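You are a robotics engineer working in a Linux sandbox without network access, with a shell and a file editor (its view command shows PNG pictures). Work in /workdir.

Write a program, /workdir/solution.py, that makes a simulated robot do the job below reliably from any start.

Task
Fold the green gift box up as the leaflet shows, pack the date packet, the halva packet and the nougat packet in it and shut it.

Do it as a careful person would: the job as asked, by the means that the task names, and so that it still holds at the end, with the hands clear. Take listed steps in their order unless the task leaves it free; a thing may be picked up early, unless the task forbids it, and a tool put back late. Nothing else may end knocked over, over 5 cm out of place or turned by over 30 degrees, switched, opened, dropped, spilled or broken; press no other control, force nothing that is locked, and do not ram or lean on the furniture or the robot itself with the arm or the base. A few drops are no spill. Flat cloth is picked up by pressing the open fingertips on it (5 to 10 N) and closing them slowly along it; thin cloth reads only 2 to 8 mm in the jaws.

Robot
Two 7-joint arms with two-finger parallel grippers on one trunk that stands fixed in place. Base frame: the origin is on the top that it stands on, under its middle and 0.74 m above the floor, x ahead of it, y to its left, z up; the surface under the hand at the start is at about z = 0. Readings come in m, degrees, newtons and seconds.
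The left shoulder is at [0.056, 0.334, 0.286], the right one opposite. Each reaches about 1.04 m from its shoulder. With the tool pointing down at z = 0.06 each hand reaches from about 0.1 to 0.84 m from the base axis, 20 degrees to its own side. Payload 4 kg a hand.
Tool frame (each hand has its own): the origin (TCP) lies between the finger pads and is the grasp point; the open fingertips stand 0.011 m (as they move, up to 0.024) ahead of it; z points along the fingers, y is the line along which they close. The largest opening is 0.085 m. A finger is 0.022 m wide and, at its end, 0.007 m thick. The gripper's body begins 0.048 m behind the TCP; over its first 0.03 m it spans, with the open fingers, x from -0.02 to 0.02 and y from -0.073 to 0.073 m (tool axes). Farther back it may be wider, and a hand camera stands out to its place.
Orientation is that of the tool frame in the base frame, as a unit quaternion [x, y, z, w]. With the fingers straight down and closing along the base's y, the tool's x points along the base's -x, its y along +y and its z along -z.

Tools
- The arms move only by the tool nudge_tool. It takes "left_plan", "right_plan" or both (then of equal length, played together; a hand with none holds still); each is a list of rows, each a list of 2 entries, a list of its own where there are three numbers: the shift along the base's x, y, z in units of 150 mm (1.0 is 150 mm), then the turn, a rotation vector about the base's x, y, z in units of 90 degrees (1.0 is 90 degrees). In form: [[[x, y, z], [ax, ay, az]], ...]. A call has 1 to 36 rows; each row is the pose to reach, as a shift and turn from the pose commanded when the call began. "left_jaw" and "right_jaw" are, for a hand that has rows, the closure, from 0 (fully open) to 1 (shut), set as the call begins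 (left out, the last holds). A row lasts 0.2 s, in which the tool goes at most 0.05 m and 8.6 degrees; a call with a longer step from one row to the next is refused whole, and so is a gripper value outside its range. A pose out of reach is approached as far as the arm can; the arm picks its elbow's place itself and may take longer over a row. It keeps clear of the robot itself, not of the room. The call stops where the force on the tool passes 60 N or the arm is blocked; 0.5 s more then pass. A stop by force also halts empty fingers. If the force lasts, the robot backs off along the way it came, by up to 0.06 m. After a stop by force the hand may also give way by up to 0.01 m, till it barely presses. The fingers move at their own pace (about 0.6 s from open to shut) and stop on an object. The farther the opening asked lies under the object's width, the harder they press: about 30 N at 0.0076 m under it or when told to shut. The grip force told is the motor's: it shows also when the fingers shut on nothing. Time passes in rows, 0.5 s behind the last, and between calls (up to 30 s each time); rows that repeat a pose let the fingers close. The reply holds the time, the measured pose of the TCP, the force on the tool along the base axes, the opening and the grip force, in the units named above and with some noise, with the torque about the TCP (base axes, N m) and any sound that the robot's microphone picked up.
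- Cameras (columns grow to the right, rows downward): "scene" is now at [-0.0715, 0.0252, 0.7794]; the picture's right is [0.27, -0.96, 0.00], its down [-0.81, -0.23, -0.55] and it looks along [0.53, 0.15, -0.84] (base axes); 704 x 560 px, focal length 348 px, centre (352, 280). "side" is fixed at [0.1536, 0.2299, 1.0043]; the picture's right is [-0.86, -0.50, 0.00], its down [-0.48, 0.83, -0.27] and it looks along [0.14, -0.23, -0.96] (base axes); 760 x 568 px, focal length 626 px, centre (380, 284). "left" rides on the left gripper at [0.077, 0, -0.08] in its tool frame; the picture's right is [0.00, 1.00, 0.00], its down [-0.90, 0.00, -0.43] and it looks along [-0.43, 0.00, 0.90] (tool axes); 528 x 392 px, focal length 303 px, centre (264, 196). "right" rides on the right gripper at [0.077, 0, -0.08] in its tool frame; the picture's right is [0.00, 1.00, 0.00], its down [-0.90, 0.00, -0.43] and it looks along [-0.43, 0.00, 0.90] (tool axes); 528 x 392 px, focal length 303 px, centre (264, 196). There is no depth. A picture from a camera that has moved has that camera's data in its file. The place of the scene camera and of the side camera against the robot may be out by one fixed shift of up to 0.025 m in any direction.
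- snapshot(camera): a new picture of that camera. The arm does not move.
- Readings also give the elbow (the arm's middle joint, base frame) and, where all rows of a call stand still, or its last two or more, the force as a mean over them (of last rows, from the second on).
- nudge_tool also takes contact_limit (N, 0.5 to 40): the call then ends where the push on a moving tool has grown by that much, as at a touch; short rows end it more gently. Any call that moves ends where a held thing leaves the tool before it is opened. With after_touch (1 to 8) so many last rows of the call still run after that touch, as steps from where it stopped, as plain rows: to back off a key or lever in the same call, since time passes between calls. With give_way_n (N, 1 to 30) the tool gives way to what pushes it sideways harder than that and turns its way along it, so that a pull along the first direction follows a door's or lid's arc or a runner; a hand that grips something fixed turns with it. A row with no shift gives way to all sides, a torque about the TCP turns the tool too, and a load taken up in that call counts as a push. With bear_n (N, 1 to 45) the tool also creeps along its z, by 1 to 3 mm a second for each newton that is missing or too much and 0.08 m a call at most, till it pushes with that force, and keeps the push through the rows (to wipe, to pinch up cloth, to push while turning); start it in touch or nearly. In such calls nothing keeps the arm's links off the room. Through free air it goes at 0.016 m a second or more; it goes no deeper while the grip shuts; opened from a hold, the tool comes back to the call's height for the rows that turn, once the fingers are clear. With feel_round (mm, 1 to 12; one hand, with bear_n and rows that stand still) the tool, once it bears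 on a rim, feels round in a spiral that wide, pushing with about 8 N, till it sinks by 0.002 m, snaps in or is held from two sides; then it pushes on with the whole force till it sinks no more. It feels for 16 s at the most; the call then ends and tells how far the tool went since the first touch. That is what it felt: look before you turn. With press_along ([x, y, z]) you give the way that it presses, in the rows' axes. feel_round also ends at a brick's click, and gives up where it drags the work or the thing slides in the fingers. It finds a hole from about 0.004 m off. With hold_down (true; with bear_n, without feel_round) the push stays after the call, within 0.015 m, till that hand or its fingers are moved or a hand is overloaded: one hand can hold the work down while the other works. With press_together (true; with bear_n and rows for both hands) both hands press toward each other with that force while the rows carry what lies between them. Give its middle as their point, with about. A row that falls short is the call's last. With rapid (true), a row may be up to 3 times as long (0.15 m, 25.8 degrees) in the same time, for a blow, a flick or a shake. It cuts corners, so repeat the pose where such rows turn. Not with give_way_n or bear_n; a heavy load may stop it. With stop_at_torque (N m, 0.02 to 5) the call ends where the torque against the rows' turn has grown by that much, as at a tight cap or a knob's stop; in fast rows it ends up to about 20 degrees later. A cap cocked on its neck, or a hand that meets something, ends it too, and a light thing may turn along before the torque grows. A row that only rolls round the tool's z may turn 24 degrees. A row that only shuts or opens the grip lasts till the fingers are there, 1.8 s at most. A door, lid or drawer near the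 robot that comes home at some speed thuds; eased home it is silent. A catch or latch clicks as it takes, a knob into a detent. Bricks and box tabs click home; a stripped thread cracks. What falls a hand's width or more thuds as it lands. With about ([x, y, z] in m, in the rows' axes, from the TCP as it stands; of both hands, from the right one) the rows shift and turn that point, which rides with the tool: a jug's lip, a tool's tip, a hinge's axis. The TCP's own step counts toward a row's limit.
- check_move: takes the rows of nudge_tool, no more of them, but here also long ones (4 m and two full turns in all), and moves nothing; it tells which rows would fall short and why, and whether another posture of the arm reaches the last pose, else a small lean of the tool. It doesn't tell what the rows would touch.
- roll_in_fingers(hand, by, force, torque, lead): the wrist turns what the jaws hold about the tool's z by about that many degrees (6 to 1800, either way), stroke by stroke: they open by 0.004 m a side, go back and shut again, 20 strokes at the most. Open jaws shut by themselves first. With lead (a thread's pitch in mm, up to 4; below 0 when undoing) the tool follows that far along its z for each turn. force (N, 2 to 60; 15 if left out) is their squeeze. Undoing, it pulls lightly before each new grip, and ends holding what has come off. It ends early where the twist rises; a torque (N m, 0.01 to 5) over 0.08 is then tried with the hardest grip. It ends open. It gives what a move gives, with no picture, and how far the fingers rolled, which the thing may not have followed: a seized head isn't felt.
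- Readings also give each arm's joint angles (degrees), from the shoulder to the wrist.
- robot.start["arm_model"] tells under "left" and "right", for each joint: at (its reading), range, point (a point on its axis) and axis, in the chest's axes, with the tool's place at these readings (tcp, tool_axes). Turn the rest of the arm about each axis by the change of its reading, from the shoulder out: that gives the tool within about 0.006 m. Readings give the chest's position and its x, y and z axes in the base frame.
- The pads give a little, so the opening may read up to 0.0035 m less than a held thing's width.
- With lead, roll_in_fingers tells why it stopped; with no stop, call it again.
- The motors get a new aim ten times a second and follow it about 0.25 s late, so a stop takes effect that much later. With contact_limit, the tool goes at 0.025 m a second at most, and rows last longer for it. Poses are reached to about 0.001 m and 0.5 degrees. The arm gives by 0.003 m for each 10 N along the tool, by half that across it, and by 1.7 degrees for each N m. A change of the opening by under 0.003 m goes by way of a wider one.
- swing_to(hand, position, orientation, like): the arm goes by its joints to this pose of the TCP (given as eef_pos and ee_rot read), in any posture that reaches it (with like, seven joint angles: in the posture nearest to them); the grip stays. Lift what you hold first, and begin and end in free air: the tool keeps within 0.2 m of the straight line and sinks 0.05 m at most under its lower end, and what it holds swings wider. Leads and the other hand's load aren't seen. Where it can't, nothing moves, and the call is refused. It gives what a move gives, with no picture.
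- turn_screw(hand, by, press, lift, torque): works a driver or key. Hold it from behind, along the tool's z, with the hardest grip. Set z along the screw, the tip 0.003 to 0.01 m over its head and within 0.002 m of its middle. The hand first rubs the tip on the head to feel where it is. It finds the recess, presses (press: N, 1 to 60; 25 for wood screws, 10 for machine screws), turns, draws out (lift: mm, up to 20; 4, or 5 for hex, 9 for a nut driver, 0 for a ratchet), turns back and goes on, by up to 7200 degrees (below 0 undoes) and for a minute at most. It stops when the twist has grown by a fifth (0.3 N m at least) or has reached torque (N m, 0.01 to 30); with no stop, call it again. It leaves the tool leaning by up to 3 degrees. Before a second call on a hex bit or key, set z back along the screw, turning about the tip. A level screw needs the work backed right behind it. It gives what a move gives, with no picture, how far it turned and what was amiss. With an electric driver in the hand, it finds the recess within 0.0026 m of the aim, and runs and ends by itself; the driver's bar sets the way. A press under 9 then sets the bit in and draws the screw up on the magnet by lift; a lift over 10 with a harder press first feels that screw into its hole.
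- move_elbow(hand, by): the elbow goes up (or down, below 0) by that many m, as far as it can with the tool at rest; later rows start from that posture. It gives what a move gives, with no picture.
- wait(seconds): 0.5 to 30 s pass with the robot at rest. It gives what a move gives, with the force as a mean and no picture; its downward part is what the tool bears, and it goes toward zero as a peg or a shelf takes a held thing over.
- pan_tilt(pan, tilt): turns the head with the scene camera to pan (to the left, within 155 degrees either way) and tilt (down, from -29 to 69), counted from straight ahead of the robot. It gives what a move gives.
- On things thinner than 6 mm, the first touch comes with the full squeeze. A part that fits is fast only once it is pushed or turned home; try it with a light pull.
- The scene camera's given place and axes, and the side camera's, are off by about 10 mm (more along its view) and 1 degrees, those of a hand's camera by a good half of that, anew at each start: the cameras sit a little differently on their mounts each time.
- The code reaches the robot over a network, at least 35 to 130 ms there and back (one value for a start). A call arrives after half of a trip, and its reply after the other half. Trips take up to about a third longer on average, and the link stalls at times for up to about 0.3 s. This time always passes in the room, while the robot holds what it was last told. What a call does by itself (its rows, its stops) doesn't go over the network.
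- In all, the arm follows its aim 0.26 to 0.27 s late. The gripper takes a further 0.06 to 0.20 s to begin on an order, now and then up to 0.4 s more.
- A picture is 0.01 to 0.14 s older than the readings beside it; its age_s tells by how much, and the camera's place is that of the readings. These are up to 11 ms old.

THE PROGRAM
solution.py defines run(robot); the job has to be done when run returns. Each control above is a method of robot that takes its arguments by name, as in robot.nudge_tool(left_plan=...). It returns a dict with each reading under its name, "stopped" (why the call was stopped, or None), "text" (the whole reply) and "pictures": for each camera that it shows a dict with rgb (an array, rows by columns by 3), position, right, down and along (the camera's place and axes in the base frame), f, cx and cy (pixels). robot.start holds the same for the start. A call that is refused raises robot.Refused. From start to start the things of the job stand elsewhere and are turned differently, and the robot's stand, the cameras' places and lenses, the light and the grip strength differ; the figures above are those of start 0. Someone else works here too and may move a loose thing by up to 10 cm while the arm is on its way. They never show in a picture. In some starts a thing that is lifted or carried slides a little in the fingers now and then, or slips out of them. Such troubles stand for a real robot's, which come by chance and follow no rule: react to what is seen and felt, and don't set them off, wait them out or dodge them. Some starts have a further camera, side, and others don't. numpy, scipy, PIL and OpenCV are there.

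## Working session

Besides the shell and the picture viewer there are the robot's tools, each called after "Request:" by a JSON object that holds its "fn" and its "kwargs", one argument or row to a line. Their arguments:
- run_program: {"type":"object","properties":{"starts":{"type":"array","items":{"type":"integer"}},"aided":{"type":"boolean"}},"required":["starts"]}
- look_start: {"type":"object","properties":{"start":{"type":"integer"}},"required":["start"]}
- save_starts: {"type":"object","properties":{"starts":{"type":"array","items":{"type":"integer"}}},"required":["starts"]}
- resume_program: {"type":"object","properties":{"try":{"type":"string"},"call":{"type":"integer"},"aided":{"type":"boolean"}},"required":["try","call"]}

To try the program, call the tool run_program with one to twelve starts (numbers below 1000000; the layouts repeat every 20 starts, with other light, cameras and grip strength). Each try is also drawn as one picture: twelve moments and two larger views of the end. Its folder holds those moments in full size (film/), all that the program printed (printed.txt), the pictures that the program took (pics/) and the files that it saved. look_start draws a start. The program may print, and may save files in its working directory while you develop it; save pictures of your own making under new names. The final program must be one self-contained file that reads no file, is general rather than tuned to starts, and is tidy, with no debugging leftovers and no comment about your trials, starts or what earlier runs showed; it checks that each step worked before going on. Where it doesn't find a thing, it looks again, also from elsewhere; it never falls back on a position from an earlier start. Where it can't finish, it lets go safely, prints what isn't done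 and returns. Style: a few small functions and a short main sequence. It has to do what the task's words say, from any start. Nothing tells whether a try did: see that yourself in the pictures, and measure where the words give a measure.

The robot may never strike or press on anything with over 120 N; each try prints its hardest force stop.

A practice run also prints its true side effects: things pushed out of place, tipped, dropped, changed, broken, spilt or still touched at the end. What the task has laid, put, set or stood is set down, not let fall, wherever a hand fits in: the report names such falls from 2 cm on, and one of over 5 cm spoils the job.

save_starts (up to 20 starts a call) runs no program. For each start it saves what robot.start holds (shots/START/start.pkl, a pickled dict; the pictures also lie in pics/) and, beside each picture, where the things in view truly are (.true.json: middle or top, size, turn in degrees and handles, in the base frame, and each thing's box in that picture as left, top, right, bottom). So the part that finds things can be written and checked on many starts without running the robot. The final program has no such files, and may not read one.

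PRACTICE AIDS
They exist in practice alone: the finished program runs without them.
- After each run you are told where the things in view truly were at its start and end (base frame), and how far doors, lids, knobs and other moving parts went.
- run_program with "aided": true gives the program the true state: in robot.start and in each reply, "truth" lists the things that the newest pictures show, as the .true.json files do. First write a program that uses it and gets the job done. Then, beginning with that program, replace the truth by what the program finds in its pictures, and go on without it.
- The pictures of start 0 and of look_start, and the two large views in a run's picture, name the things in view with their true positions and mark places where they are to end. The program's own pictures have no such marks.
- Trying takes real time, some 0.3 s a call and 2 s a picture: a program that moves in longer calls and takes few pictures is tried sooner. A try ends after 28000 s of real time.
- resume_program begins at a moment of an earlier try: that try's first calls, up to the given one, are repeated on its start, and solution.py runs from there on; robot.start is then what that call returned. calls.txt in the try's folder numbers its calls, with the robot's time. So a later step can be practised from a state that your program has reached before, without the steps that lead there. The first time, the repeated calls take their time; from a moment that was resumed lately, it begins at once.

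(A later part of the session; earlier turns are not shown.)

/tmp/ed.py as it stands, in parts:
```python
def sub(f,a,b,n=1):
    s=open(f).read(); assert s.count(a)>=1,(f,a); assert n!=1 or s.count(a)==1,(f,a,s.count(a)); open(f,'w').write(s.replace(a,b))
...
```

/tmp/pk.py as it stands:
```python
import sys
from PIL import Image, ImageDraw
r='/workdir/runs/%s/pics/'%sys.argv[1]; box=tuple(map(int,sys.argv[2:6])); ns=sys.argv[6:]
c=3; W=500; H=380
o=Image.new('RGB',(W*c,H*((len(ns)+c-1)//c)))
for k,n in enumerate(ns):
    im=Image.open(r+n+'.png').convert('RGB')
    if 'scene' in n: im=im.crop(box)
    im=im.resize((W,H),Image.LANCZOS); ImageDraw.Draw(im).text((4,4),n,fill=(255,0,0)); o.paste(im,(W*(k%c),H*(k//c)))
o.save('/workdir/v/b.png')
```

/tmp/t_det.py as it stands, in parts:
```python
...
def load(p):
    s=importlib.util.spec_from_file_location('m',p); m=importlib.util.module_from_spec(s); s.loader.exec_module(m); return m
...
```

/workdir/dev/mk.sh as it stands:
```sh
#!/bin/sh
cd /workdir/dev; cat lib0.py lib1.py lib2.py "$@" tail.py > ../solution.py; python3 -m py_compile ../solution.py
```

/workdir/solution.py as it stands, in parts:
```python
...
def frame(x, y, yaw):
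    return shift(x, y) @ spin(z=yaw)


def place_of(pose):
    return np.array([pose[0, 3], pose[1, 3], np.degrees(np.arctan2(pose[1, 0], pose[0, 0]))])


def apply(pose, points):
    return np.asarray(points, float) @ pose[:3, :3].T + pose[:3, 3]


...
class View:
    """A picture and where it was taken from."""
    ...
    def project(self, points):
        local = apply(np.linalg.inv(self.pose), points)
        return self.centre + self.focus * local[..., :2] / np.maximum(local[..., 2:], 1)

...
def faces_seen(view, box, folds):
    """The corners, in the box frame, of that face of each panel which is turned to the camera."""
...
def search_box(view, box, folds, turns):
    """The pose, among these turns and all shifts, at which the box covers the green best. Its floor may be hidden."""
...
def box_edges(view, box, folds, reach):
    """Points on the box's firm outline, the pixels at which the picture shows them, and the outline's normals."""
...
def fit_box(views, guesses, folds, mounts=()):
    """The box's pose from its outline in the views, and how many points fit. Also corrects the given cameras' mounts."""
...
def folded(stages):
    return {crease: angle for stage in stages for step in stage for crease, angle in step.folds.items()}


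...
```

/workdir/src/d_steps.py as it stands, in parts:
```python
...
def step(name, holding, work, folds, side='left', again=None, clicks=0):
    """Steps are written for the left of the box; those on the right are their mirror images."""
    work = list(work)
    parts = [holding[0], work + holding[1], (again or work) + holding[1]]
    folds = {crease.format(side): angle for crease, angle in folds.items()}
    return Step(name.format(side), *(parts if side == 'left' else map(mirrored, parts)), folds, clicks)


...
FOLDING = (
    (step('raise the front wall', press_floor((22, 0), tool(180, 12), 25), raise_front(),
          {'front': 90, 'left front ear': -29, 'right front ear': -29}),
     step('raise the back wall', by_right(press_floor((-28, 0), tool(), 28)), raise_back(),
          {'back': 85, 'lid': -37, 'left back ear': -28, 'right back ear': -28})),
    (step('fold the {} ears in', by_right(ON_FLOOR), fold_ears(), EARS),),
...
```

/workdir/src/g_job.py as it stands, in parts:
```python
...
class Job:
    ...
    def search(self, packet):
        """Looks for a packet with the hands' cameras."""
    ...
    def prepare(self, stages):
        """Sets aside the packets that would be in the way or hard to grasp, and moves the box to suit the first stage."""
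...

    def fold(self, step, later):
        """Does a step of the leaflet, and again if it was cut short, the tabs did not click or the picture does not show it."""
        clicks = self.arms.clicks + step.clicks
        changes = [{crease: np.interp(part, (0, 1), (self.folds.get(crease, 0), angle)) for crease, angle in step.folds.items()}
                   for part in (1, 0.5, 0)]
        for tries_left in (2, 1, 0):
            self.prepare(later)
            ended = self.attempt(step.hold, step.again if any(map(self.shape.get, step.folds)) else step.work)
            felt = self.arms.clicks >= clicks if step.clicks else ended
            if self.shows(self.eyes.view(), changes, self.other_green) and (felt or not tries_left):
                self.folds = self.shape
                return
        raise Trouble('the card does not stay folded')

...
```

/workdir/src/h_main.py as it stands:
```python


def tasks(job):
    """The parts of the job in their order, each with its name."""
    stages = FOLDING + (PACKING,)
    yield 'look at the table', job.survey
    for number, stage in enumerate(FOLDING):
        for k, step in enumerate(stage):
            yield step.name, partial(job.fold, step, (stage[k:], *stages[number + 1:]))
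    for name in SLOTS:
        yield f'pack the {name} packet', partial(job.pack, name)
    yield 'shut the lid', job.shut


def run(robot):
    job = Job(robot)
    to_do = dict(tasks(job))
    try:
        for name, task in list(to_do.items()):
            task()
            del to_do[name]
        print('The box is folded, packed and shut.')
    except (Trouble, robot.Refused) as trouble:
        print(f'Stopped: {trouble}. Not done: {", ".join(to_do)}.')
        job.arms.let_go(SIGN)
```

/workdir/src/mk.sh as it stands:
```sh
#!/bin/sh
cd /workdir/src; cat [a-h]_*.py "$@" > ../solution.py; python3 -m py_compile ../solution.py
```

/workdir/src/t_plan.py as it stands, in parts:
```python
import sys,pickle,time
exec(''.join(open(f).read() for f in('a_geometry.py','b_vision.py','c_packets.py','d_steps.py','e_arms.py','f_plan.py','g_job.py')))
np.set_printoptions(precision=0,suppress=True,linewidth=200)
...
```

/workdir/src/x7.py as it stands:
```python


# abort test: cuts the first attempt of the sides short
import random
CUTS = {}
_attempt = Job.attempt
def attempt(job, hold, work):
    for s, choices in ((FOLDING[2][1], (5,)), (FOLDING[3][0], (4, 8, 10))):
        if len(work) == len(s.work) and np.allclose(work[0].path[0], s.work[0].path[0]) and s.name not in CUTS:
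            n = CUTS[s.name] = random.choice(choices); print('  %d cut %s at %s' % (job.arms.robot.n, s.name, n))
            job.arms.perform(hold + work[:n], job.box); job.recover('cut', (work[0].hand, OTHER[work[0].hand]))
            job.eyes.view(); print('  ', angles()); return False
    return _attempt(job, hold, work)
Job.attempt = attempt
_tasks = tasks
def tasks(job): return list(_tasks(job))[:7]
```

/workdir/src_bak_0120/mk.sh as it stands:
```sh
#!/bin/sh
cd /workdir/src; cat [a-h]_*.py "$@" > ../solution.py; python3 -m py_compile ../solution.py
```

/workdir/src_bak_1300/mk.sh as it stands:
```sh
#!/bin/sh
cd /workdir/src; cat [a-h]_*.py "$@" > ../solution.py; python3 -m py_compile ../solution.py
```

```bash
cd /workdir/src; grep -E "out of reach|would meet" ../runs/081_start101/log.txt | python3 -c "
import sys,re
for l in sys.stdin: print(l[:30], [x for x in l.split('; ') if re.search('out of reach|would meet|left_joint|left_eef',x)])"
```

```text
226 nudge_tool t=576.5 {} | ti ['left_eef_pos: [0.3607, 0.216, 0.0792]', 'left_joint angles: [38.8, 21.3, 17.2, 144.9, 34.6, -3.1, 41.0]', 'left hand out of reach, approached as far as the arm can: row 9 (row 9: joint 4 at its end (1 is at the shoulder)']
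242 nudge_tool t=614.8 {} | ti ['left_eef_pos: [0.3628, 0.2167, 0.0774]', 'left_joint angles: [37.1, 21.7, 16.1, 144.8, 31.3, -3.8, 45.5]', 'left hand out of reach, approached as far as the arm can: row 8 (row 8: joint 4 at its end (1 is at the shoulder)']
```

```bash
cd /workdir/src; cat > /tmp/e6.py <<'E'
import sys; sys.path.insert(0,'/tmp')
from ed import *
sub('g_job.py',"def fold(self, step, later):","def fold(self, step, rest_of_stage, later_stages):")
sub('g_job.py','''            self.prepare(later)
            ended = self.attempt(step.hold, step.again if any(map(self.shape.get, step.folds)) else step.work)
''','''            work = step.again if any(map(self.shape.get, step.folds)) else step.work
            self.prepare([(step._replace(work=work), *rest_of_stage), *later_stages])
            ended = self.attempt(step.hold, work)
''')
sub('h_main.py',"partial(job.fold, step, (stage[k:], *stages[number + 1:]))","partial(job.fold, step, stage[k + 1:], stages[number + 1:])")
sub('x7.py',"((FOLDING[2][1], (5,)), (FOLDING[3][0], (4, 8, 10)))","((FOLDING[2][1], (10,)), (FOLDING[3][0], (5,)))")
E
python3 /tmp/e6.py; ./mk.sh z_dev.py x7.py
```

```text
(no output)
```

Request:
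{"fn": "run_program", "kwargs": {
  "starts": [101],
  "aided": true
}}

```text
start 101: the program ran to its end; ended at 633 s after 258 calls; force stops 0; side effects: none; picture: runs/082_start101/film.png
truly, at the start (base frame, m): green gift box middle [0.323, 0.088, 0.002], turned -105.0 degrees; date packet middle [0.493, 0.333, 0.011], turned -161.0 degrees; green gift box inside top [0.327, 0.087, 0.003], turned -105.0 degrees; halva packet middle [0.557, -0.116, 0.01], turned 10.0 degrees; nougat packet middle [0.146, -0.096, 0.01], turned 105.0 degrees; green gift box left inner wall middle [0.373, 0.273, 0.002], turned to 0.0 degrees (shut 90.0, open 0.0); green gift box left wall top middle [0.365, 0.243, 0.002], turned to 0.0 degrees (shut 90.0, open 0.0); green gift box left back ear middle [0.438, 0.183, 0.002], turned to 0.0 degrees (shut 90.0, open 0.0); green gift box left outer wall middle [0.356, 0.211, 0.002], turned to -0.0 degrees (shut 90.0, open 0.0); green gift box left lid wing middle [0.521, 0.147, 0.002], turned to 0.0 degrees (shut 90.0, open 0.0); green gift box left front ear middle [0.271, 0.227, 0.002], turned to -0.0 degrees (shut 90.0, open 0.0); green gift box right lid wing middle [0.465, -0.062, 0.002], turned to 0.0 degrees (shut 90.0, open 0.0); green gift box back wall middle [0.408, 0.065, 0.002], turned to -0.0 degrees (shut 90.0, open 0.0); green gift box right back ear middle [0.376, -0.051, 0.002], turned to 0.0 degrees (shut 90.0, open 0.0); green gift box lid middle [0.492, 0.043, 0.002], turned to -0.0 degrees (shut 90.0, open 0.0); brass thumb nut middle [0.495, -0.205, 0.007], turned 0.0 degrees
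truly, at the end (base frame, m): green gift box middle [0.375, 0.062, 0.002], turned -99.0 degrees; date packet middle [0.493, 0.333, 0.011], turned -161.0 degrees; green gift box inside top [0.379, 0.061, 0.003], turned -99.0 degrees; halva packet middle [0.557, -0.116, 0.01], turned 10.0 degrees; nougat packet middle [0.146, -0.096, 0.01], turned 105.0 degrees; tea glass middle [0.42, -0.28, 0.038], turned 0.0 degrees; wooden handle bar middle [0.335, -0.2, 0.007], turned 0.0 degrees; tea glass middle [0.422, -0.36, 0.038], turned 0.0 degrees; green gift box right lid wing middle [0.46, -0.062, 0.102], turned to 0.0 degrees (shut 90.0, open 0.0); tea glass middle [0.5, -0.285, 0.038], turned 0.0 degrees; wooden tea carrier middle [0.29, -0.405, 0.065], turned -90.0 degrees; green gift box right wall top middle [0.36, -0.032, 0.06], turned to 88.9 degrees (shut 90.0, open 0.0); brass thumb nut middle [0.495, -0.205, 0.007], turned 0.0 degrees; tea glass middle [0.502, -0.365, 0.038], turned 0.0 degrees; tea glass middle [0.42, -0.44, 0.038], turned 0.0 degrees; green gift box right outer wall middle [0.359, -0.036, 0.031], turned to 89.5 degrees (shut 90.0, open 0.0)
truly, parts that move: green gift box left inner wall turns from 90 (shut) to 0 (open) degrees: 0 at the start, 0 to 94.7 on the way, 85.6 at the end; green gift box left wall top turns from 90 (shut) to 0 (open) degrees: 0 at the start, 0 to 96.4 on the way, 93.6 at the end; green gift box left back ear turns from 90 (shut) to 0 (open) degrees: 0 at the start, -50 to 157.1 on the way, 89.5 at the end; green gift box left outer wall turns from 90 (shut) to 0 (open) degrees: -0 at the start, -0 to 90.4 on the way, 89.5 at the end; green gift box left lid wing turns from 90 (shut) to 0 (open) degrees: 0 at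 the start, 0 to 0 on the way, 0 at the end; green gift box left front ear turns from 90 (shut) to 0 (open) degrees: -0 at the start, -50.2 to 155.2 on the way, 89.5 at the end; green gift box right lid wing turns from 90 (shut) to 0 (open) degrees: 0 at the start, 0 to 0 on the way, 0 at the end; green gift box back wall turns from 90 (shut) to 0 (open) degrees: -0 at the start, -0 to 152.3 on the way, 85.7 at the end
  149 cut fold the right side at 10
cut; trying again
   riw=48 row=51 rwt=56
  203 cut fold the left side at 5
cut; trying again
   low=89 lwt=44
258 t632 left side: (378 63 -10) e(-2.4 -1.4 0.8) fw=90 liw=86 lwt=94 riw=90 rwt=89 (8 2 8 0 7 13) c4 
The box is folded, packed and shut.
```

```bash
cd /workdir/src; ./mk.sh; cd ..; md5sum solution.py; awk 'length>130' solution.py; python3 -m pyflakes solution.py 2>&1 | head; grep -nE "pickle|open\(|TRUTH|truth" solution.py; diff dev/solution_10of10.py solution.py | grep -c '^[<>]'
```

```text
ef39bf80b6cc01f9358b200c35b912dc  solution.py
python3.13: No module named pyflakes
141
```

Request:
{"fn": "run_program", "kwargs": {
  "starts": [211,212,214,210,219]
}}

```text
start 211: the program ran to its end; ended at 913 s after 417 calls; force stops 0; side effects: none; picture: runs/083_start211/film.png
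truly, at the start (base frame, m): green gift box middle [0.312, 0.048, 0.002], turned -87.0 degrees; date packet middle [0.45, 0.331, 0.011], turned -91.0 degrees; green gift box inside top [0.316, 0.048, 0.003], turned -87.0 degrees; halva packet middle [0.443, -0.114, 0.01], turned 66.0 degrees; nougat packet middle [0.071, -0.116, 0.01], turned 41.0 degrees; green gift box left lid wing middle [0.481, 0.166, 0.002], turned to 0.0 degrees (shut 90.0, open 0.0); green gift box left back ear middle [0.392, 0.174, 0.002], turned to 0.0 degrees (shut 90.0, open 0.0); green gift box left inner wall middle [0.301, 0.24, 0.002], turned to 0.0 degrees (shut 90.0, open 0.0); green gift box left wall top middle [0.303, 0.208, 0.002], turned to 0.0 degrees (shut 90.0, open 0.0); green gift box left outer wall middle [0.305, 0.175, 0.002], turned to -0.0 degrees (shut 90.0, open 0.0); box leaflet middle [0.711, 0.099, 0.143], turned -90.0 degrees; green gift box lid middle [0.486, 0.057, 0.002], turned to -0.0 degrees (shut 90.0, open 0.0); green gift box tuck flap middle [0.568, 0.062, 0.002], turned to -0.0 degrees (shut 90.0, open 0.0); green gift box back wall middle [0.4, 0.053, 0.002], turned to -0.0 degrees (shut 90.0, open 0.0); green gift box right back ear middle [0.405, -0.068, 0.002], turned to 0.0 degrees (shut 90.0, open 0.0); green gift box right lid wing middle [0.493, -0.051, 0.002], turned to 0.0 degrees (shut 90.0, open 0.0)
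truly, at the end (base frame, m): green gift box middle [0.33, 0.064, 0.002], turned -101.0 degrees; date packet middle [0.349, 0.118, 0.014], turned 169.0 degrees; green gift box inside top [0.334, 0.063, 0.003], turned -101.0 degrees; halva packet middle [0.326, 0.007, 0.013], turned -13.0 degrees; nougat packet middle [0.336, 0.061, 0.013], turned -12.0 degrees; tea glass middle [0.42, -0.28, 0.038], turned 0.0 degrees; wooden handle bar middle [0.335, -0.2, 0.007], turned 0.0 degrees; tea glass middle [0.422, -0.36, 0.038], turned 0.0 degrees; tea glass middle [0.5, -0.285, 0.038], turned 0.0 degrees; wooden tea carrier middle [0.29, -0.405, 0.065], turned -90.0 degrees; green gift box right wall top middle [0.312, -0.03, 0.06], turned to 87.3 degrees (shut 90.0, open 0.0); brass thumb nut middle [0.495, -0.205, 0.007], turned 0.0 degrees; tea glass middle [0.502, -0.365, 0.038], turned 0.0 degrees; tea glass middle [0.42, -0.44, 0.038], turned 0.0 degrees; green gift box right back ear middle [0.347, -0.037, 0.031], turned to 89.5 degrees (shut 90.0, open 0.0); green gift box right outer wall middle [0.311, -0.033, 0.031], turned to 89.5 degrees (shut 90.0, open 0.0)
truly, parts that move: green gift box left lid wing turns from 90 (shut) to 0 (open) degrees: 0 at the start, -0.5 to 158.5 on the way, 93.4 at the end; green gift box left back ear turns from 90 (shut) to 0 (open) degrees: 0 at the start, -45.4 to 158.9 on the way, 89.5 at the end; green gift box left inner wall turns from 90 (shut) to 0 (open) degrees: 0 at the start, 0 to 98.4 on the way, 87.8 at the end; green gift box left wall top turns from 90 (shut) to 0 (open) degrees: 0 at the start, 0 to 95.7 on the way, 91.5 at the end; green gift box left outer wall turns from 90 (shut) to 0 (open) degrees: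 -0 at the start, -0 to 90.4 on the way, 89.5 at the end; green gift box lid turns from 90 (shut) to 0 (open) degrees: -0 at the start, -72.3 to 97 on the way, 97 at the end; green gift box tuck flap turns from 90 (shut) to 0 (open) degrees: -0 at the start, -0 to 114.9 on the way, 81.9 at the end; green gift box back wall turns from 90 (shut) to 0 (open) degrees: -0 at the start, -0 to 151.1 on the way, 85.3 at the end
The box is folded, packed and shut.

start 212: the program ran to its end; ended at 1029 s after 459 calls; force stops 0; side effects: none; picture: runs/083_start212/film.png
truly, at the start (base frame, m): green gift box middle [0.315, 0.125, 0.002], turned -89.0 degrees; date packet middle [0.535, 0.292, 0.011], turned -35.0 degrees; green gift box inside top [0.319, 0.125, 0.003], turned -89.0 degrees; halva packet middle [0.517, -0.131, 0.01], turned -180.0 degrees; nougat packet middle [0.112, -0.018, 0.01], turned 16.0 degrees; green gift box right lid wing middle [0.492, 0.019, 0.002], turned to 0.0 degrees (shut 90.0, open 0.0); green gift box right back ear middle [0.404, 0.005, 0.002], turned to 0.0 degrees (shut 90.0, open 0.0); green gift box right wall top middle [0.317, -0.035, 0.002], turned to 0.0 degrees (shut 90.0, open 0.0); green gift box right inner wall middle [0.318, -0.066, 0.002], turned to 0.0 degrees (shut 90.0, open 0.0); green gift box left back ear middle [0.4, 0.247, 0.002], turned to 0.0 degrees (shut 90.0, open 0.0); green gift box right outer wall middle [0.317, -0.002, 0.002], turned to -0.0 degrees (shut 90.0, open 0.0); brass thumb nut middle [0.495, -0.205, 0.007], turned 0.0 degrees; green gift box left inner wall middle [0.313, 0.317, 0.002], turned to 0.0 degrees (shut 90.0, open 0.0); green gift box left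 lid wing middle [0.489, 0.236, 0.002], turned to 0.0 degrees (shut 90.0, open 0.0); green gift box left wall top middle [0.313, 0.285, 0.002], turned to 0.0 degrees (shut 90.0, open 0.0); green gift box lid middle [0.49, 0.128, 0.002], turned to -0.0 degrees (shut 90.0, open 0.0)
truly, at the end (base frame, m): green gift box middle [0.358, 0.061, 0.002], turned -101.0 degrees; date packet middle [0.377, 0.114, 0.014], turned 169.0 degrees; green gift box inside top [0.362, 0.06, 0.003], turned -101.0 degrees; halva packet middle [0.351, 0.006, 0.013], turned 167.0 degrees; nougat packet middle [0.366, 0.057, 0.013], turned 168.0 degrees; tea glass middle [0.42, -0.28, 0.038], turned 0.0 degrees; wooden handle bar middle [0.335, -0.2, 0.007], turned 0.0 degrees; tea glass middle [0.422, -0.36, 0.038], turned 0.0 degrees; tea glass middle [0.5, -0.285, 0.038], turned 0.0 degrees; wooden tea carrier middle [0.29, -0.405, 0.065], turned -90.0 degrees; green gift box right wall top middle [0.339, -0.032, 0.06], turned to 90.5 degrees (shut 90.0, open 0.0); brass thumb nut middle [0.495, -0.205, 0.007], turned 0.0 degrees; tea glass middle [0.502, -0.365, 0.038], turned 0.0 degrees; tea glass middle [0.42, -0.44, 0.038], turned 0.0 degrees; green gift box right outer wall middle [0.339, -0.036, 0.031], turned to 89.5 degrees (shut 90.0, open 0.0); green gift box right back ear middle [0.374, -0.039, 0.031], turned to 89.5 degrees (shut 90.0, open 0.0)
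truly, parts that move: green gift box right lid wing turns from 90 (shut) to 0 (open) degrees: 0 at the start, -0.4 to 154.8 on the way, 91.8 at the end; green gift box right back ear turns from 90 (shut) to 0 (open) degrees: 0 at the start, -53.4 to 158.2 on the way, 89.5 at the end; green gift box right wall top turns from 90 (shut) to 0 (open) degrees: 0 at the start, 0 to 98.7 on the way, 90.5 at the end; green gift box right inner wall turns from 90 (shut) to 0 (open) degrees: 0 at the start, 0 to 109.4 on the way, 88.8 at the end; green gift box left back ear turns from 90 (shut) to 0 (open) degrees: 0 at the start, -53.4 to 159.7 on the way, 89.5 at the end; green gift box right outer wall turns from 90 (shut) to 0 (open) degrees: -0 at the start, -0 to 90.4 on the way, 89.5 at the end; green gift box left inner wall turns from 90 (shut) to 0 (open) degrees: 0 at the start, 0 to 100.7 on the way, 87.8 at the end; green gift box left lid wing turns from 90 (shut) to 0 (open) degrees: 0 at the start, -0.6 to 154.6 on the way, 91 at the end
the halva packet is not in the fingers; trying again
The box is folded, packed and shut.

start 214: the program ran to its end; ended at 994 s after 412 calls; force stops 0; side effects: none; picture: runs/083_start214/film.png
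truly, at the start (base frame, m): green gift box middle [0.325, 0.358, 0.002], turned -116.0 degrees; date packet middle [0.579, 0.53, 0.011], turned -105.0 degrees; green gift box inside top [0.329, 0.356, 0.003], turned -116.0 degrees; halva packet middle [0.445, 0.074, 0.01], turned -142.0 degrees; nougat packet middle [0.064, 0.185, 0.01], turned 134.0 degrees; wooden handle bar middle [0.335, 0.0, 0.007], turned 0.0 degrees; tea glass middle [0.42, -0.08, 0.038], turned 0.0 degrees; brass thumb nut middle [0.495, -0.005, 0.007], turned 0.0 degrees; tea glass middle [0.5, -0.085, 0.038], turned 0.0 degrees; green gift box right lid wing middle [0.434, 0.183, 0.002], turned to 0.0 degrees (shut 90.0, open 0.0); green gift box right back ear middle [0.349, 0.211, 0.002], turned to 0.0 degrees (shut 90.0, open 0.0); tea glass middle [0.422, -0.16, 0.038], turned 0.0 degrees; green gift box left inner wall middle [0.411, 0.53, 0.002], turned to 0.0 degrees (shut 90.0, open 0.0); green gift box right inner wall middle [0.24, 0.186, 0.002], turned to 0.0 degrees (shut 90.0, open 0.0); green gift box left wall top middle [0.396, 0.501, 0.002], turned to 0.0 degrees (shut 90.0, open 0.0); green gift box right wall top middle [0.254, 0.215, 0.002], turned to 0.0 degrees (shut 90.0, open 0.0)
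truly, at the end (base frame, m): green gift box middle [0.286, 0.296, 0.002], turned -115.0 degrees; date packet middle [0.579, 0.53, 0.011], turned -105.0 degrees; green gift box inside top [0.289, 0.294, 0.003], turned -115.0 degrees; halva packet middle [0.19, 0.062, 0.01], turned 149.0 degrees; nougat packet middle [0.089, 0.179, 0.01], turned -120.0 degrees; green gift box left lid wing middle [0.401, 0.338, 0.116], turned to 91.3 degrees (shut 90.0, open 0.0); tea glass middle [0.42, -0.24, 0.038], turned 0.0 degrees; green gift box left wall top middle [0.326, 0.383, 0.06], turned to 90.5 degrees (shut 90.0, open 0.0); wooden tea carrier middle [0.29, -0.205, 0.065], turned -90.0 degrees; tea glass middle [0.422, -0.16, 0.038], turned 0.0 degrees; green gift box left outer wall middle [0.327, 0.386, 0.031], turned to 89.5 degrees (shut 90.0, open 0.0); green gift box left front ear middle [0.296, 0.396, 0.029], turned to 89.5 degrees (shut 90.0, open 0.0); green gift box left inner wall middle [0.324, 0.379, 0.031], turned to 88.8 degrees (shut 90.0, open 0.0); green gift box left back ear middle [0.357, 0.368, 0.03], turned to 89.5 degrees (shut 90.0, open 0.0); tea glass middle [0.5, -0.245, 0.038], turned 0.0 degrees; green tin middle [0.322, -0.42, 0.029], turned -86.0 degrees
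truly, parts that move: green gift box right lid wing turns from 90 (shut) to 0 (open) degrees: 0 at the start, 0 to 0 on the way, -0 at the end; green gift box right back ear turns from 90 (shut) to 0 (open) degrees: 0 at the start, -53.8 to 159.8 on the way, 89.5 at the end; green gift box left inner wall turns from 90 (shut) to 0 (open) degrees: 0 at the start, 0 to 97.5 on the way, 88.8 at the end; green gift box right inner wall turns from 90 (shut) to 0 (open) degrees: 0 at the start, 0 to 108.7 on the way, 89.6 at the end; green gift box left wall top turns from 90 (shut) to 0 (open) degrees: 0 at the start, 0 to 99.5 on the way, 90.5 at the end; green gift box right wall top turns from 90 (shut) to 0 (open) degrees: 0 at the start, 0 to 99 on the way, 89.7 at the end; green gift box left front ear turns from 90 (shut) to 0 (open) degrees: -0 at the start, -53.9 to 157.4 on the way, 89.5 at the end; green gift box left outer wall turns from 90 (shut) to 0 (open) degrees: -0 at the start, -0 to 90.4 on the way, 89.5 at the end
the box has moved; trying again
the box has moved; trying again
the box has moved; trying again
Stopped: the card does not stay folded. Not done: fold the right wing, fold the flap, pack the date packet, pack the halva packet, pack the nougat packet, shut the lid.

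start 210: the program ran to its end; ended at 977 s after 434 calls; force stops 1, the hardest at 60 N; side effects: none; picture: runs/083_start210/film.png
truly, at the start (base frame, m): green gift box middle [0.25, 0.214, 0.002], turned -110.0 degrees; date packet middle [0.534, 0.384, 0.011], turned 102.0 degrees; green gift box inside top [0.254, 0.212, 0.003], turned -110.0 degrees; halva packet middle [0.413, -0.046, 0.01], turned -104.0 degrees; nougat packet middle [0.153, -0.043, 0.01], turned 163.0 degrees; green gift box right lid wing middle [0.379, 0.053, 0.002], turned to 0.0 degrees (shut 90.0, open 0.0); green gift box right back ear middle [0.291, 0.071, 0.002], turned to 0.0 degrees (shut 90.0, open 0.0); green gift box left inner wall middle [0.314, 0.394, 0.002], turned to 0.0 degrees (shut 90.0, open 0.0); green gift box lid middle [0.414, 0.155, 0.002], turned to -0.0 degrees (shut 90.0, open 0.0); green gift box back wall middle [0.333, 0.184, 0.002], turned to -0.0 degrees (shut 90.0, open 0.0); green gift box tuck flap middle [0.492, 0.128, 0.002], turned to -0.0 degrees (shut 90.0, open 0.0); green gift box left back ear middle [0.372, 0.299, 0.002], turned to 0.0 degrees (shut 90.0, open 0.0); green gift box left wall top middle [0.303, 0.364, 0.002], turned to 0.0 degrees (shut 90.0, open 0.0); green gift box left lid wing middle [0.452, 0.257, 0.002], turned to 0.0 degrees (shut 90.0, open 0.0); green gift box right outer wall middle [0.207, 0.093, 0.002], turned to -0.0 degrees (shut 90.0, open 0.0); green gift box right wall top middle [0.196, 0.063, 0.002], turned to 0.0 degrees (shut 90.0, open 0.0)
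truly, at the end (base frame, m): green gift box middle [0.301, 0.14, 0.002], turned -109.0 degrees; date packet middle [0.324, 0.186, 0.014], turned -17.0 degrees; green gift box inside top [0.305, 0.138, 0.003], turned -109.0 degrees; halva packet middle [0.29, 0.086, 0.013], turned 160.0 degrees; nougat packet middle [0.309, 0.136, 0.013], turned -18.0 degrees; tea glass middle [0.37, -0.23, 0.038], turned 0.0 degrees; tea glass middle [0.372, -0.31, 0.038], turned 0.0 degrees; tea glass middle [0.45, -0.235, 0.038], turned 0.0 degrees; tea glass middle [0.452, -0.315, 0.038], turned 0.0 degrees; tea glass middle [0.37, -0.39, 0.038], turned 0.0 degrees; wooden handle bar middle [0.285, -0.15, 0.007], turned 0.0 degrees; wooden tea carrier middle [0.24, -0.355, 0.065], turned -90.0 degrees; brass thumb nut middle [0.445, -0.155, 0.007], turned 0.0 degrees; tea glass middle [0.45, -0.395, 0.038], turned 0.0 degrees; tea infuser middle [0.45, -0.477, 0.039], turned 0.0 degrees; green gift box left wall top middle [0.331, 0.23, 0.059], turned to 91.6 degrees (shut 90.0, open 0.0)
truly, parts that move: green gift box right lid wing turns from 90 (shut) to 0 (open) degrees: 0 at the start, -0.2 to 156.6 on the way, 93 at the end; green gift box right back ear turns from 90 (shut) to 0 (open) degrees: 0 at the start, -56.4 to 159.1 on the way, 89.5 at the end; green gift box left inner wall turns from 90 (shut) to 0 (open) degrees: 0 at the start, 0 to 94.4 on the way, 87.7 at the end; green gift box lid turns from 90 (shut) to 0 (open) degrees: -0 at the start, -73.7 to 95.4 on the way, 95.4 at the end; green gift box back wall turns from 90 (shut) to 0 (open) degrees: -0 at the start, -0 to 154.2 on the way, 86.4 at the end; green gift box tuck flap turns from 90 (shut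) to 0 (open) degrees: -0 at the start, -0 to 112.4 on the way, 83.7 at the end; green gift box left back ear turns from 90 (shut) to 0 (open) degrees: 0 at the start, -56.4 to 160.7 on the way, 89.5 at the end; green gift box left wall top turns from 90 (shut) to 0 (open) degrees: 0 at the start, 0 to 98.1 on the way, 91.6 at the end
stopped in row 5 (left hand): the force on the tool passed its limit at 60 N (the readings are from after the stop); the commanded pose is now the measured one; trying again
The box is folded, packed and shut.

start 219: the program ran to its end; ended at 943 s after 424 calls; force stops 0; side effects: none; picture: runs/083_start219/film.png
truly, at the start (base frame, m): green gift box middle [0.325, 0.076, 0.002], turned -101.0 degrees; date packet middle [0.524, 0.32, 0.011], turned 23.0 degrees; green gift box inside top [0.329, 0.075, 0.003], turned -101.0 degrees; halva packet middle [0.538, -0.119, 0.01], turned -51.0 degrees; nougat packet middle [0.098, -0.124, 0.01], turned 121.0 degrees; green gift box right lid wing middle [0.476, -0.065, 0.002], turned to 0.0 degrees (shut 90.0, open 0.0); green gift box right back ear middle [0.386, -0.06, 0.002], turned to 0.0 degrees (shut 90.0, open 0.0); brass thumb nut middle [0.495, -0.205, 0.007], turned 0.0 degrees; tea glass middle [0.42, -0.28, 0.038], turned 0.0 degrees; tea glass middle [0.5, -0.285, 0.038], turned 0.0 degrees; wooden handle bar middle [0.335, -0.2, 0.007], turned 0.0 degrees; green gift box lid middle [0.496, 0.042, 0.002], turned to -0.0 degrees (shut 90.0, open 0.0); green gift box right wall top middle [0.294, -0.081, 0.002], turned to 0.0 degrees (shut 90.0, open 0.0); green gift box right outer wall middle [0.3, -0.049, 0.002], turned to -0.0 degrees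 (shut 90.0, open 0.0); green gift box right inner wall middle [0.287, -0.112, 0.002], turned to 0.0 degrees (shut 90.0, open 0.0); green gift box left inner wall middle [0.362, 0.264, 0.002], turned to 0.0 degrees (shut 90.0, open 0.0)
truly, at the end (base frame, m): green gift box middle [0.345, 0.096, 0.002], turned -108.0 degrees; date packet middle [0.368, 0.144, 0.014], turned -13.0 degrees; green gift box inside top [0.349, 0.095, 0.003], turned -108.0 degrees; halva packet middle [0.336, 0.042, 0.013], turned -18.0 degrees; nougat packet middle [0.351, 0.095, 0.013], turned -18.0 degrees; tea glass middle [0.42, -0.28, 0.038], turned 0.0 degrees; wooden handle bar middle [0.335, -0.2, 0.007], turned 0.0 degrees; tea glass middle [0.422, -0.36, 0.038], turned 0.0 degrees; tea glass middle [0.5, -0.285, 0.038], turned 0.0 degrees; wooden tea carrier middle [0.29, -0.405, 0.065], turned -90.0 degrees; brass thumb nut middle [0.495, -0.205, 0.007], turned 0.0 degrees; tea glass middle [0.502, -0.365, 0.038], turned 0.0 degrees; tea glass middle [0.42, -0.44, 0.038], turned 0.0 degrees; green gift box right wall top middle [0.316, 0.005, 0.06], turned to 89.1 degrees (shut 90.0, open 0.0); green gift box right back ear middle [0.35, -0.005, 0.031], turned to 89.5 degrees (shut 90.0, open 0.0); green gift box right outer wall middle [0.315, 0.002, 0.031], turned to 89.5 degrees (shut 90.0, open 0.0)
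truly, parts that move: green gift box right lid wing turns from 90 (shut) to 0 (open) degrees: 0 at the start, -0.1 to 157.5 on the way, 93.3 at the end; green gift box right back ear turns from 90 (shut) to 0 (open) degrees: 0 at the start, -50.9 to 157.5 on the way, 89.5 at the end; green gift box lid turns from 90 (shut) to 0 (open) degrees: -0 at the start, -72.9 to 97.3 on the way, 97.3 at the end; green gift box right wall top turns from 90 (shut) to 0 (open) degrees: 0 at the start, 0 to 98.3 on the way, 89.1 at the end; green gift box right outer wall turns from 90 (shut) to 0 (open) degrees: -0 at the start, -0 to 90.4 on the way, 89.5 at the end; green gift box right inner wall turns from 90 (shut) to 0 (open) degrees: 0 at the start, 0 to 109.3 on the way, 90.2 at the end; green gift box left inner wall turns from 90 (shut) to 0 (open) degrees: 0 at the start, 0 to 97.5 on the way, 87.9 at the end; green gift box left back ear turns from 90 (shut) to 0 (open) degrees: 0 at the start, -50.9 to 157.1 on the way, 89.5 at the end
the date packet is not in the fingers; trying again
The box is folded, packed and shut.
```

```bash
cd /workdir; python3 /tmp/pk.py 083_start214 200 130 440 312 $(ls runs/083_start214/pics | grep scene.png | tail -9 | sed 's/.png//'); python3 -c "
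from PIL import Image
Image.open('v/b.png').resize((1200,912),Image.LANCZOS).save('v/b.png')"; ls runs/083_start214/pics | grep png | tail -22 | tr '\n' ' '; echo; ls runs/083_start210/pics | grep png | tr '\n' ' ' | sed 's/.png//g; s/_scene//g'
```

```text
277_scene.png 281_scene.png 307_scene.png 308_scene.png 312_scene.png 339_scene.png 340_scene.png 349_scene.png 354_scene.png 376_scene.png 377_scene.png 386_scene.png 391_scene.png 400_scene.png 401_scene.png 406_scene.png 415_scene.png 416_scene.png 425_scene.png 434_scene.png 439_scene.png 448_scene.png 
000_left 000_right 000 000_side 007 009_left 012_left 014_left 022_right 024_right 027_right 033 034 035 049 054 071 072 077 095 096 102 127 128 138 144 162 163 173 177 200 201 205 232 233 242 246 273 274 283 287 309 310 319 324 346 347 352 365 366 369_left 379 383 392 393 396_left 406 410 419 420 423_right 432 436 447 448 452 466_right 
```

View /workdir/v/b.png

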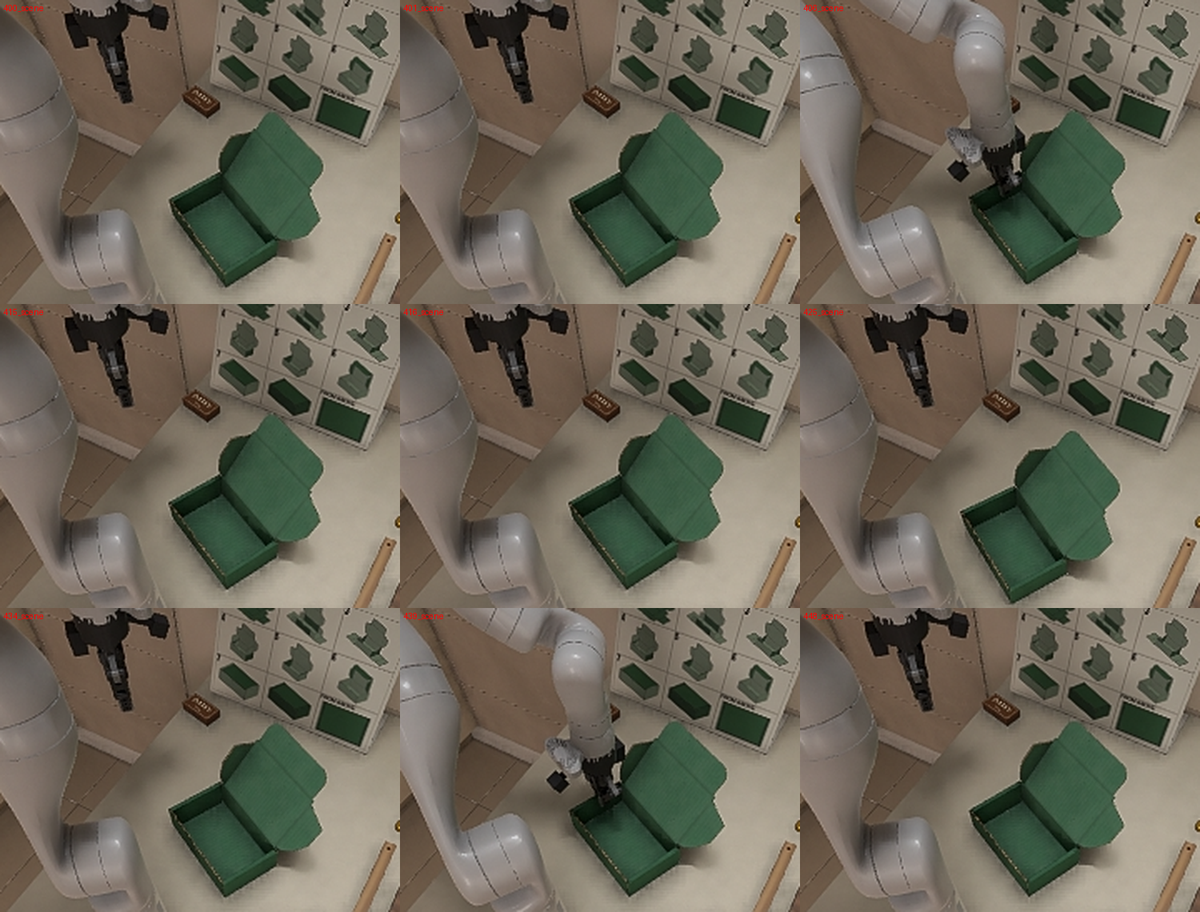

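```bash
cd /workdir; cat > /tmp/off.py <<'E'
import sys,json,glob,time; sys.path.insert(0,'/workdir')
from solution import *
from PIL import Image
np.set_printoptions(precision=1,suppress=True,linewidth=170)
class Run:
    def __init__(s,r):
        s.d=f'/workdir/runs/{r}/pics/'; s.m={c:np.zeros(6) for c in('scene','left','right')}
        fs=[f.split('/')[-1][:-4] for f in sorted(glob.glob(s.d+'*.png')) if '/000_' not in f]; s.fs=fs
        V=[s.view(f) for f in fs[:7]]; g=search_box(V[0],np.eye(4),{},range(-180,180,3))
        s.box=fit_box(V,[search_box(v,g,{},range(-6,7,2)) for v in V],{},s.m)[0]
    def view(s,n):
        j=json.load(open(s.d+n+'.json')); j['rgb']=np.asarray(Image.open(s.d+n+'.png').convert('RGB')); c=n.split('_')[-1]; return View(j,c,s.m[c])
E
python3 - <<'E'
exec(open('/tmp/off.py').read())
R=Run('083_start214'); print(place_of(R.box))
F=folded(FOLDING[:5]); box=frame(286,296,-25); ims=[]
for n in ('386','391','400','401','406','434','439','448'):
    v=R.view(n+'_scene'); g=search_box(v,box,F,range(-30,31,2)); fits=[fit_box([v],[q],F) for q in (box,g)]
    print(n,'guess',place_of(g),[(place_of(b),int(c)) for b,c in fits]); b=max(fits,key=lambda f:f[1])[0]
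    if n in('401','406'):
        c=v.project(box[:3,3]).astype(int); im=cv2.resize(v.rgb[c[1]-60:c[1]+40,c[0]-45:c[0]+55],None,fx=6,fy=6,interpolation=cv2.INTER_CUBIC)*1.6
        P=lambda p:np.round((p-c+(45.5,60.5))*6).astype(np.int32)
        for k,q in faces_seen(v,b,F).items(): cv2.polylines(im,[P(v.project(apply(b,q)))],True,(255,255,0))
        for p in P(box_edges(v,b,F,4)[1]): cv2.circle(im,tuple(map(int,p)),2,(255,0,0),-1)
        ims.append(im)
    if n not in('391','406','439'): box=b
Image.fromarray(np.hstack(ims).clip(0,255).astype(np.uint8)).save('/workdir/v/b.png')
E
```

```text
[326.1 358.1 -26.6]
386 guess [276. 304. -27.] [(array([302.1, 293.7, -26.1]), 164), (array([302. , 293.8, -26.2]), 173)]
391 guess [280.  300.  -28.2] [(array([291.1, 300.9, -26.8]), 134), (array([290.8, 301.1, -27. ]), 128)]
400 guess [276.  300.  -26.2] [(array([305. , 294.4, -25.9]), 165), (array([304.4, 294.7, -26.2]), 188)]
401 guess [276.  300.  -26.2] [(array([305.1, 294.3, -25.9]), 145), (array([304.7, 294.5, -26.1]), 180)]
406 guess [284.  304.  -26.1] [(array([305. , 301.4, -18.6]), 133), (array([294.2, 302.8, -26.3]), 171)]
434 guess [276.  300.  -28.1] [(array([299. , 293.3, -26.5]), 157), (array([300.1, 293. , -25.3]), 173)]
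439 guess [280.  296.  -25.3] [(array([288.6, 296.8, -25.1]), 163), (array([288. , 297. , -25.1]), 147)]
448 guess [280.  296.  -25.3] [(array([305.2, 290.6, -23.4]), 176), (array([300.9, 292.4, -24.7]), 200)]
```

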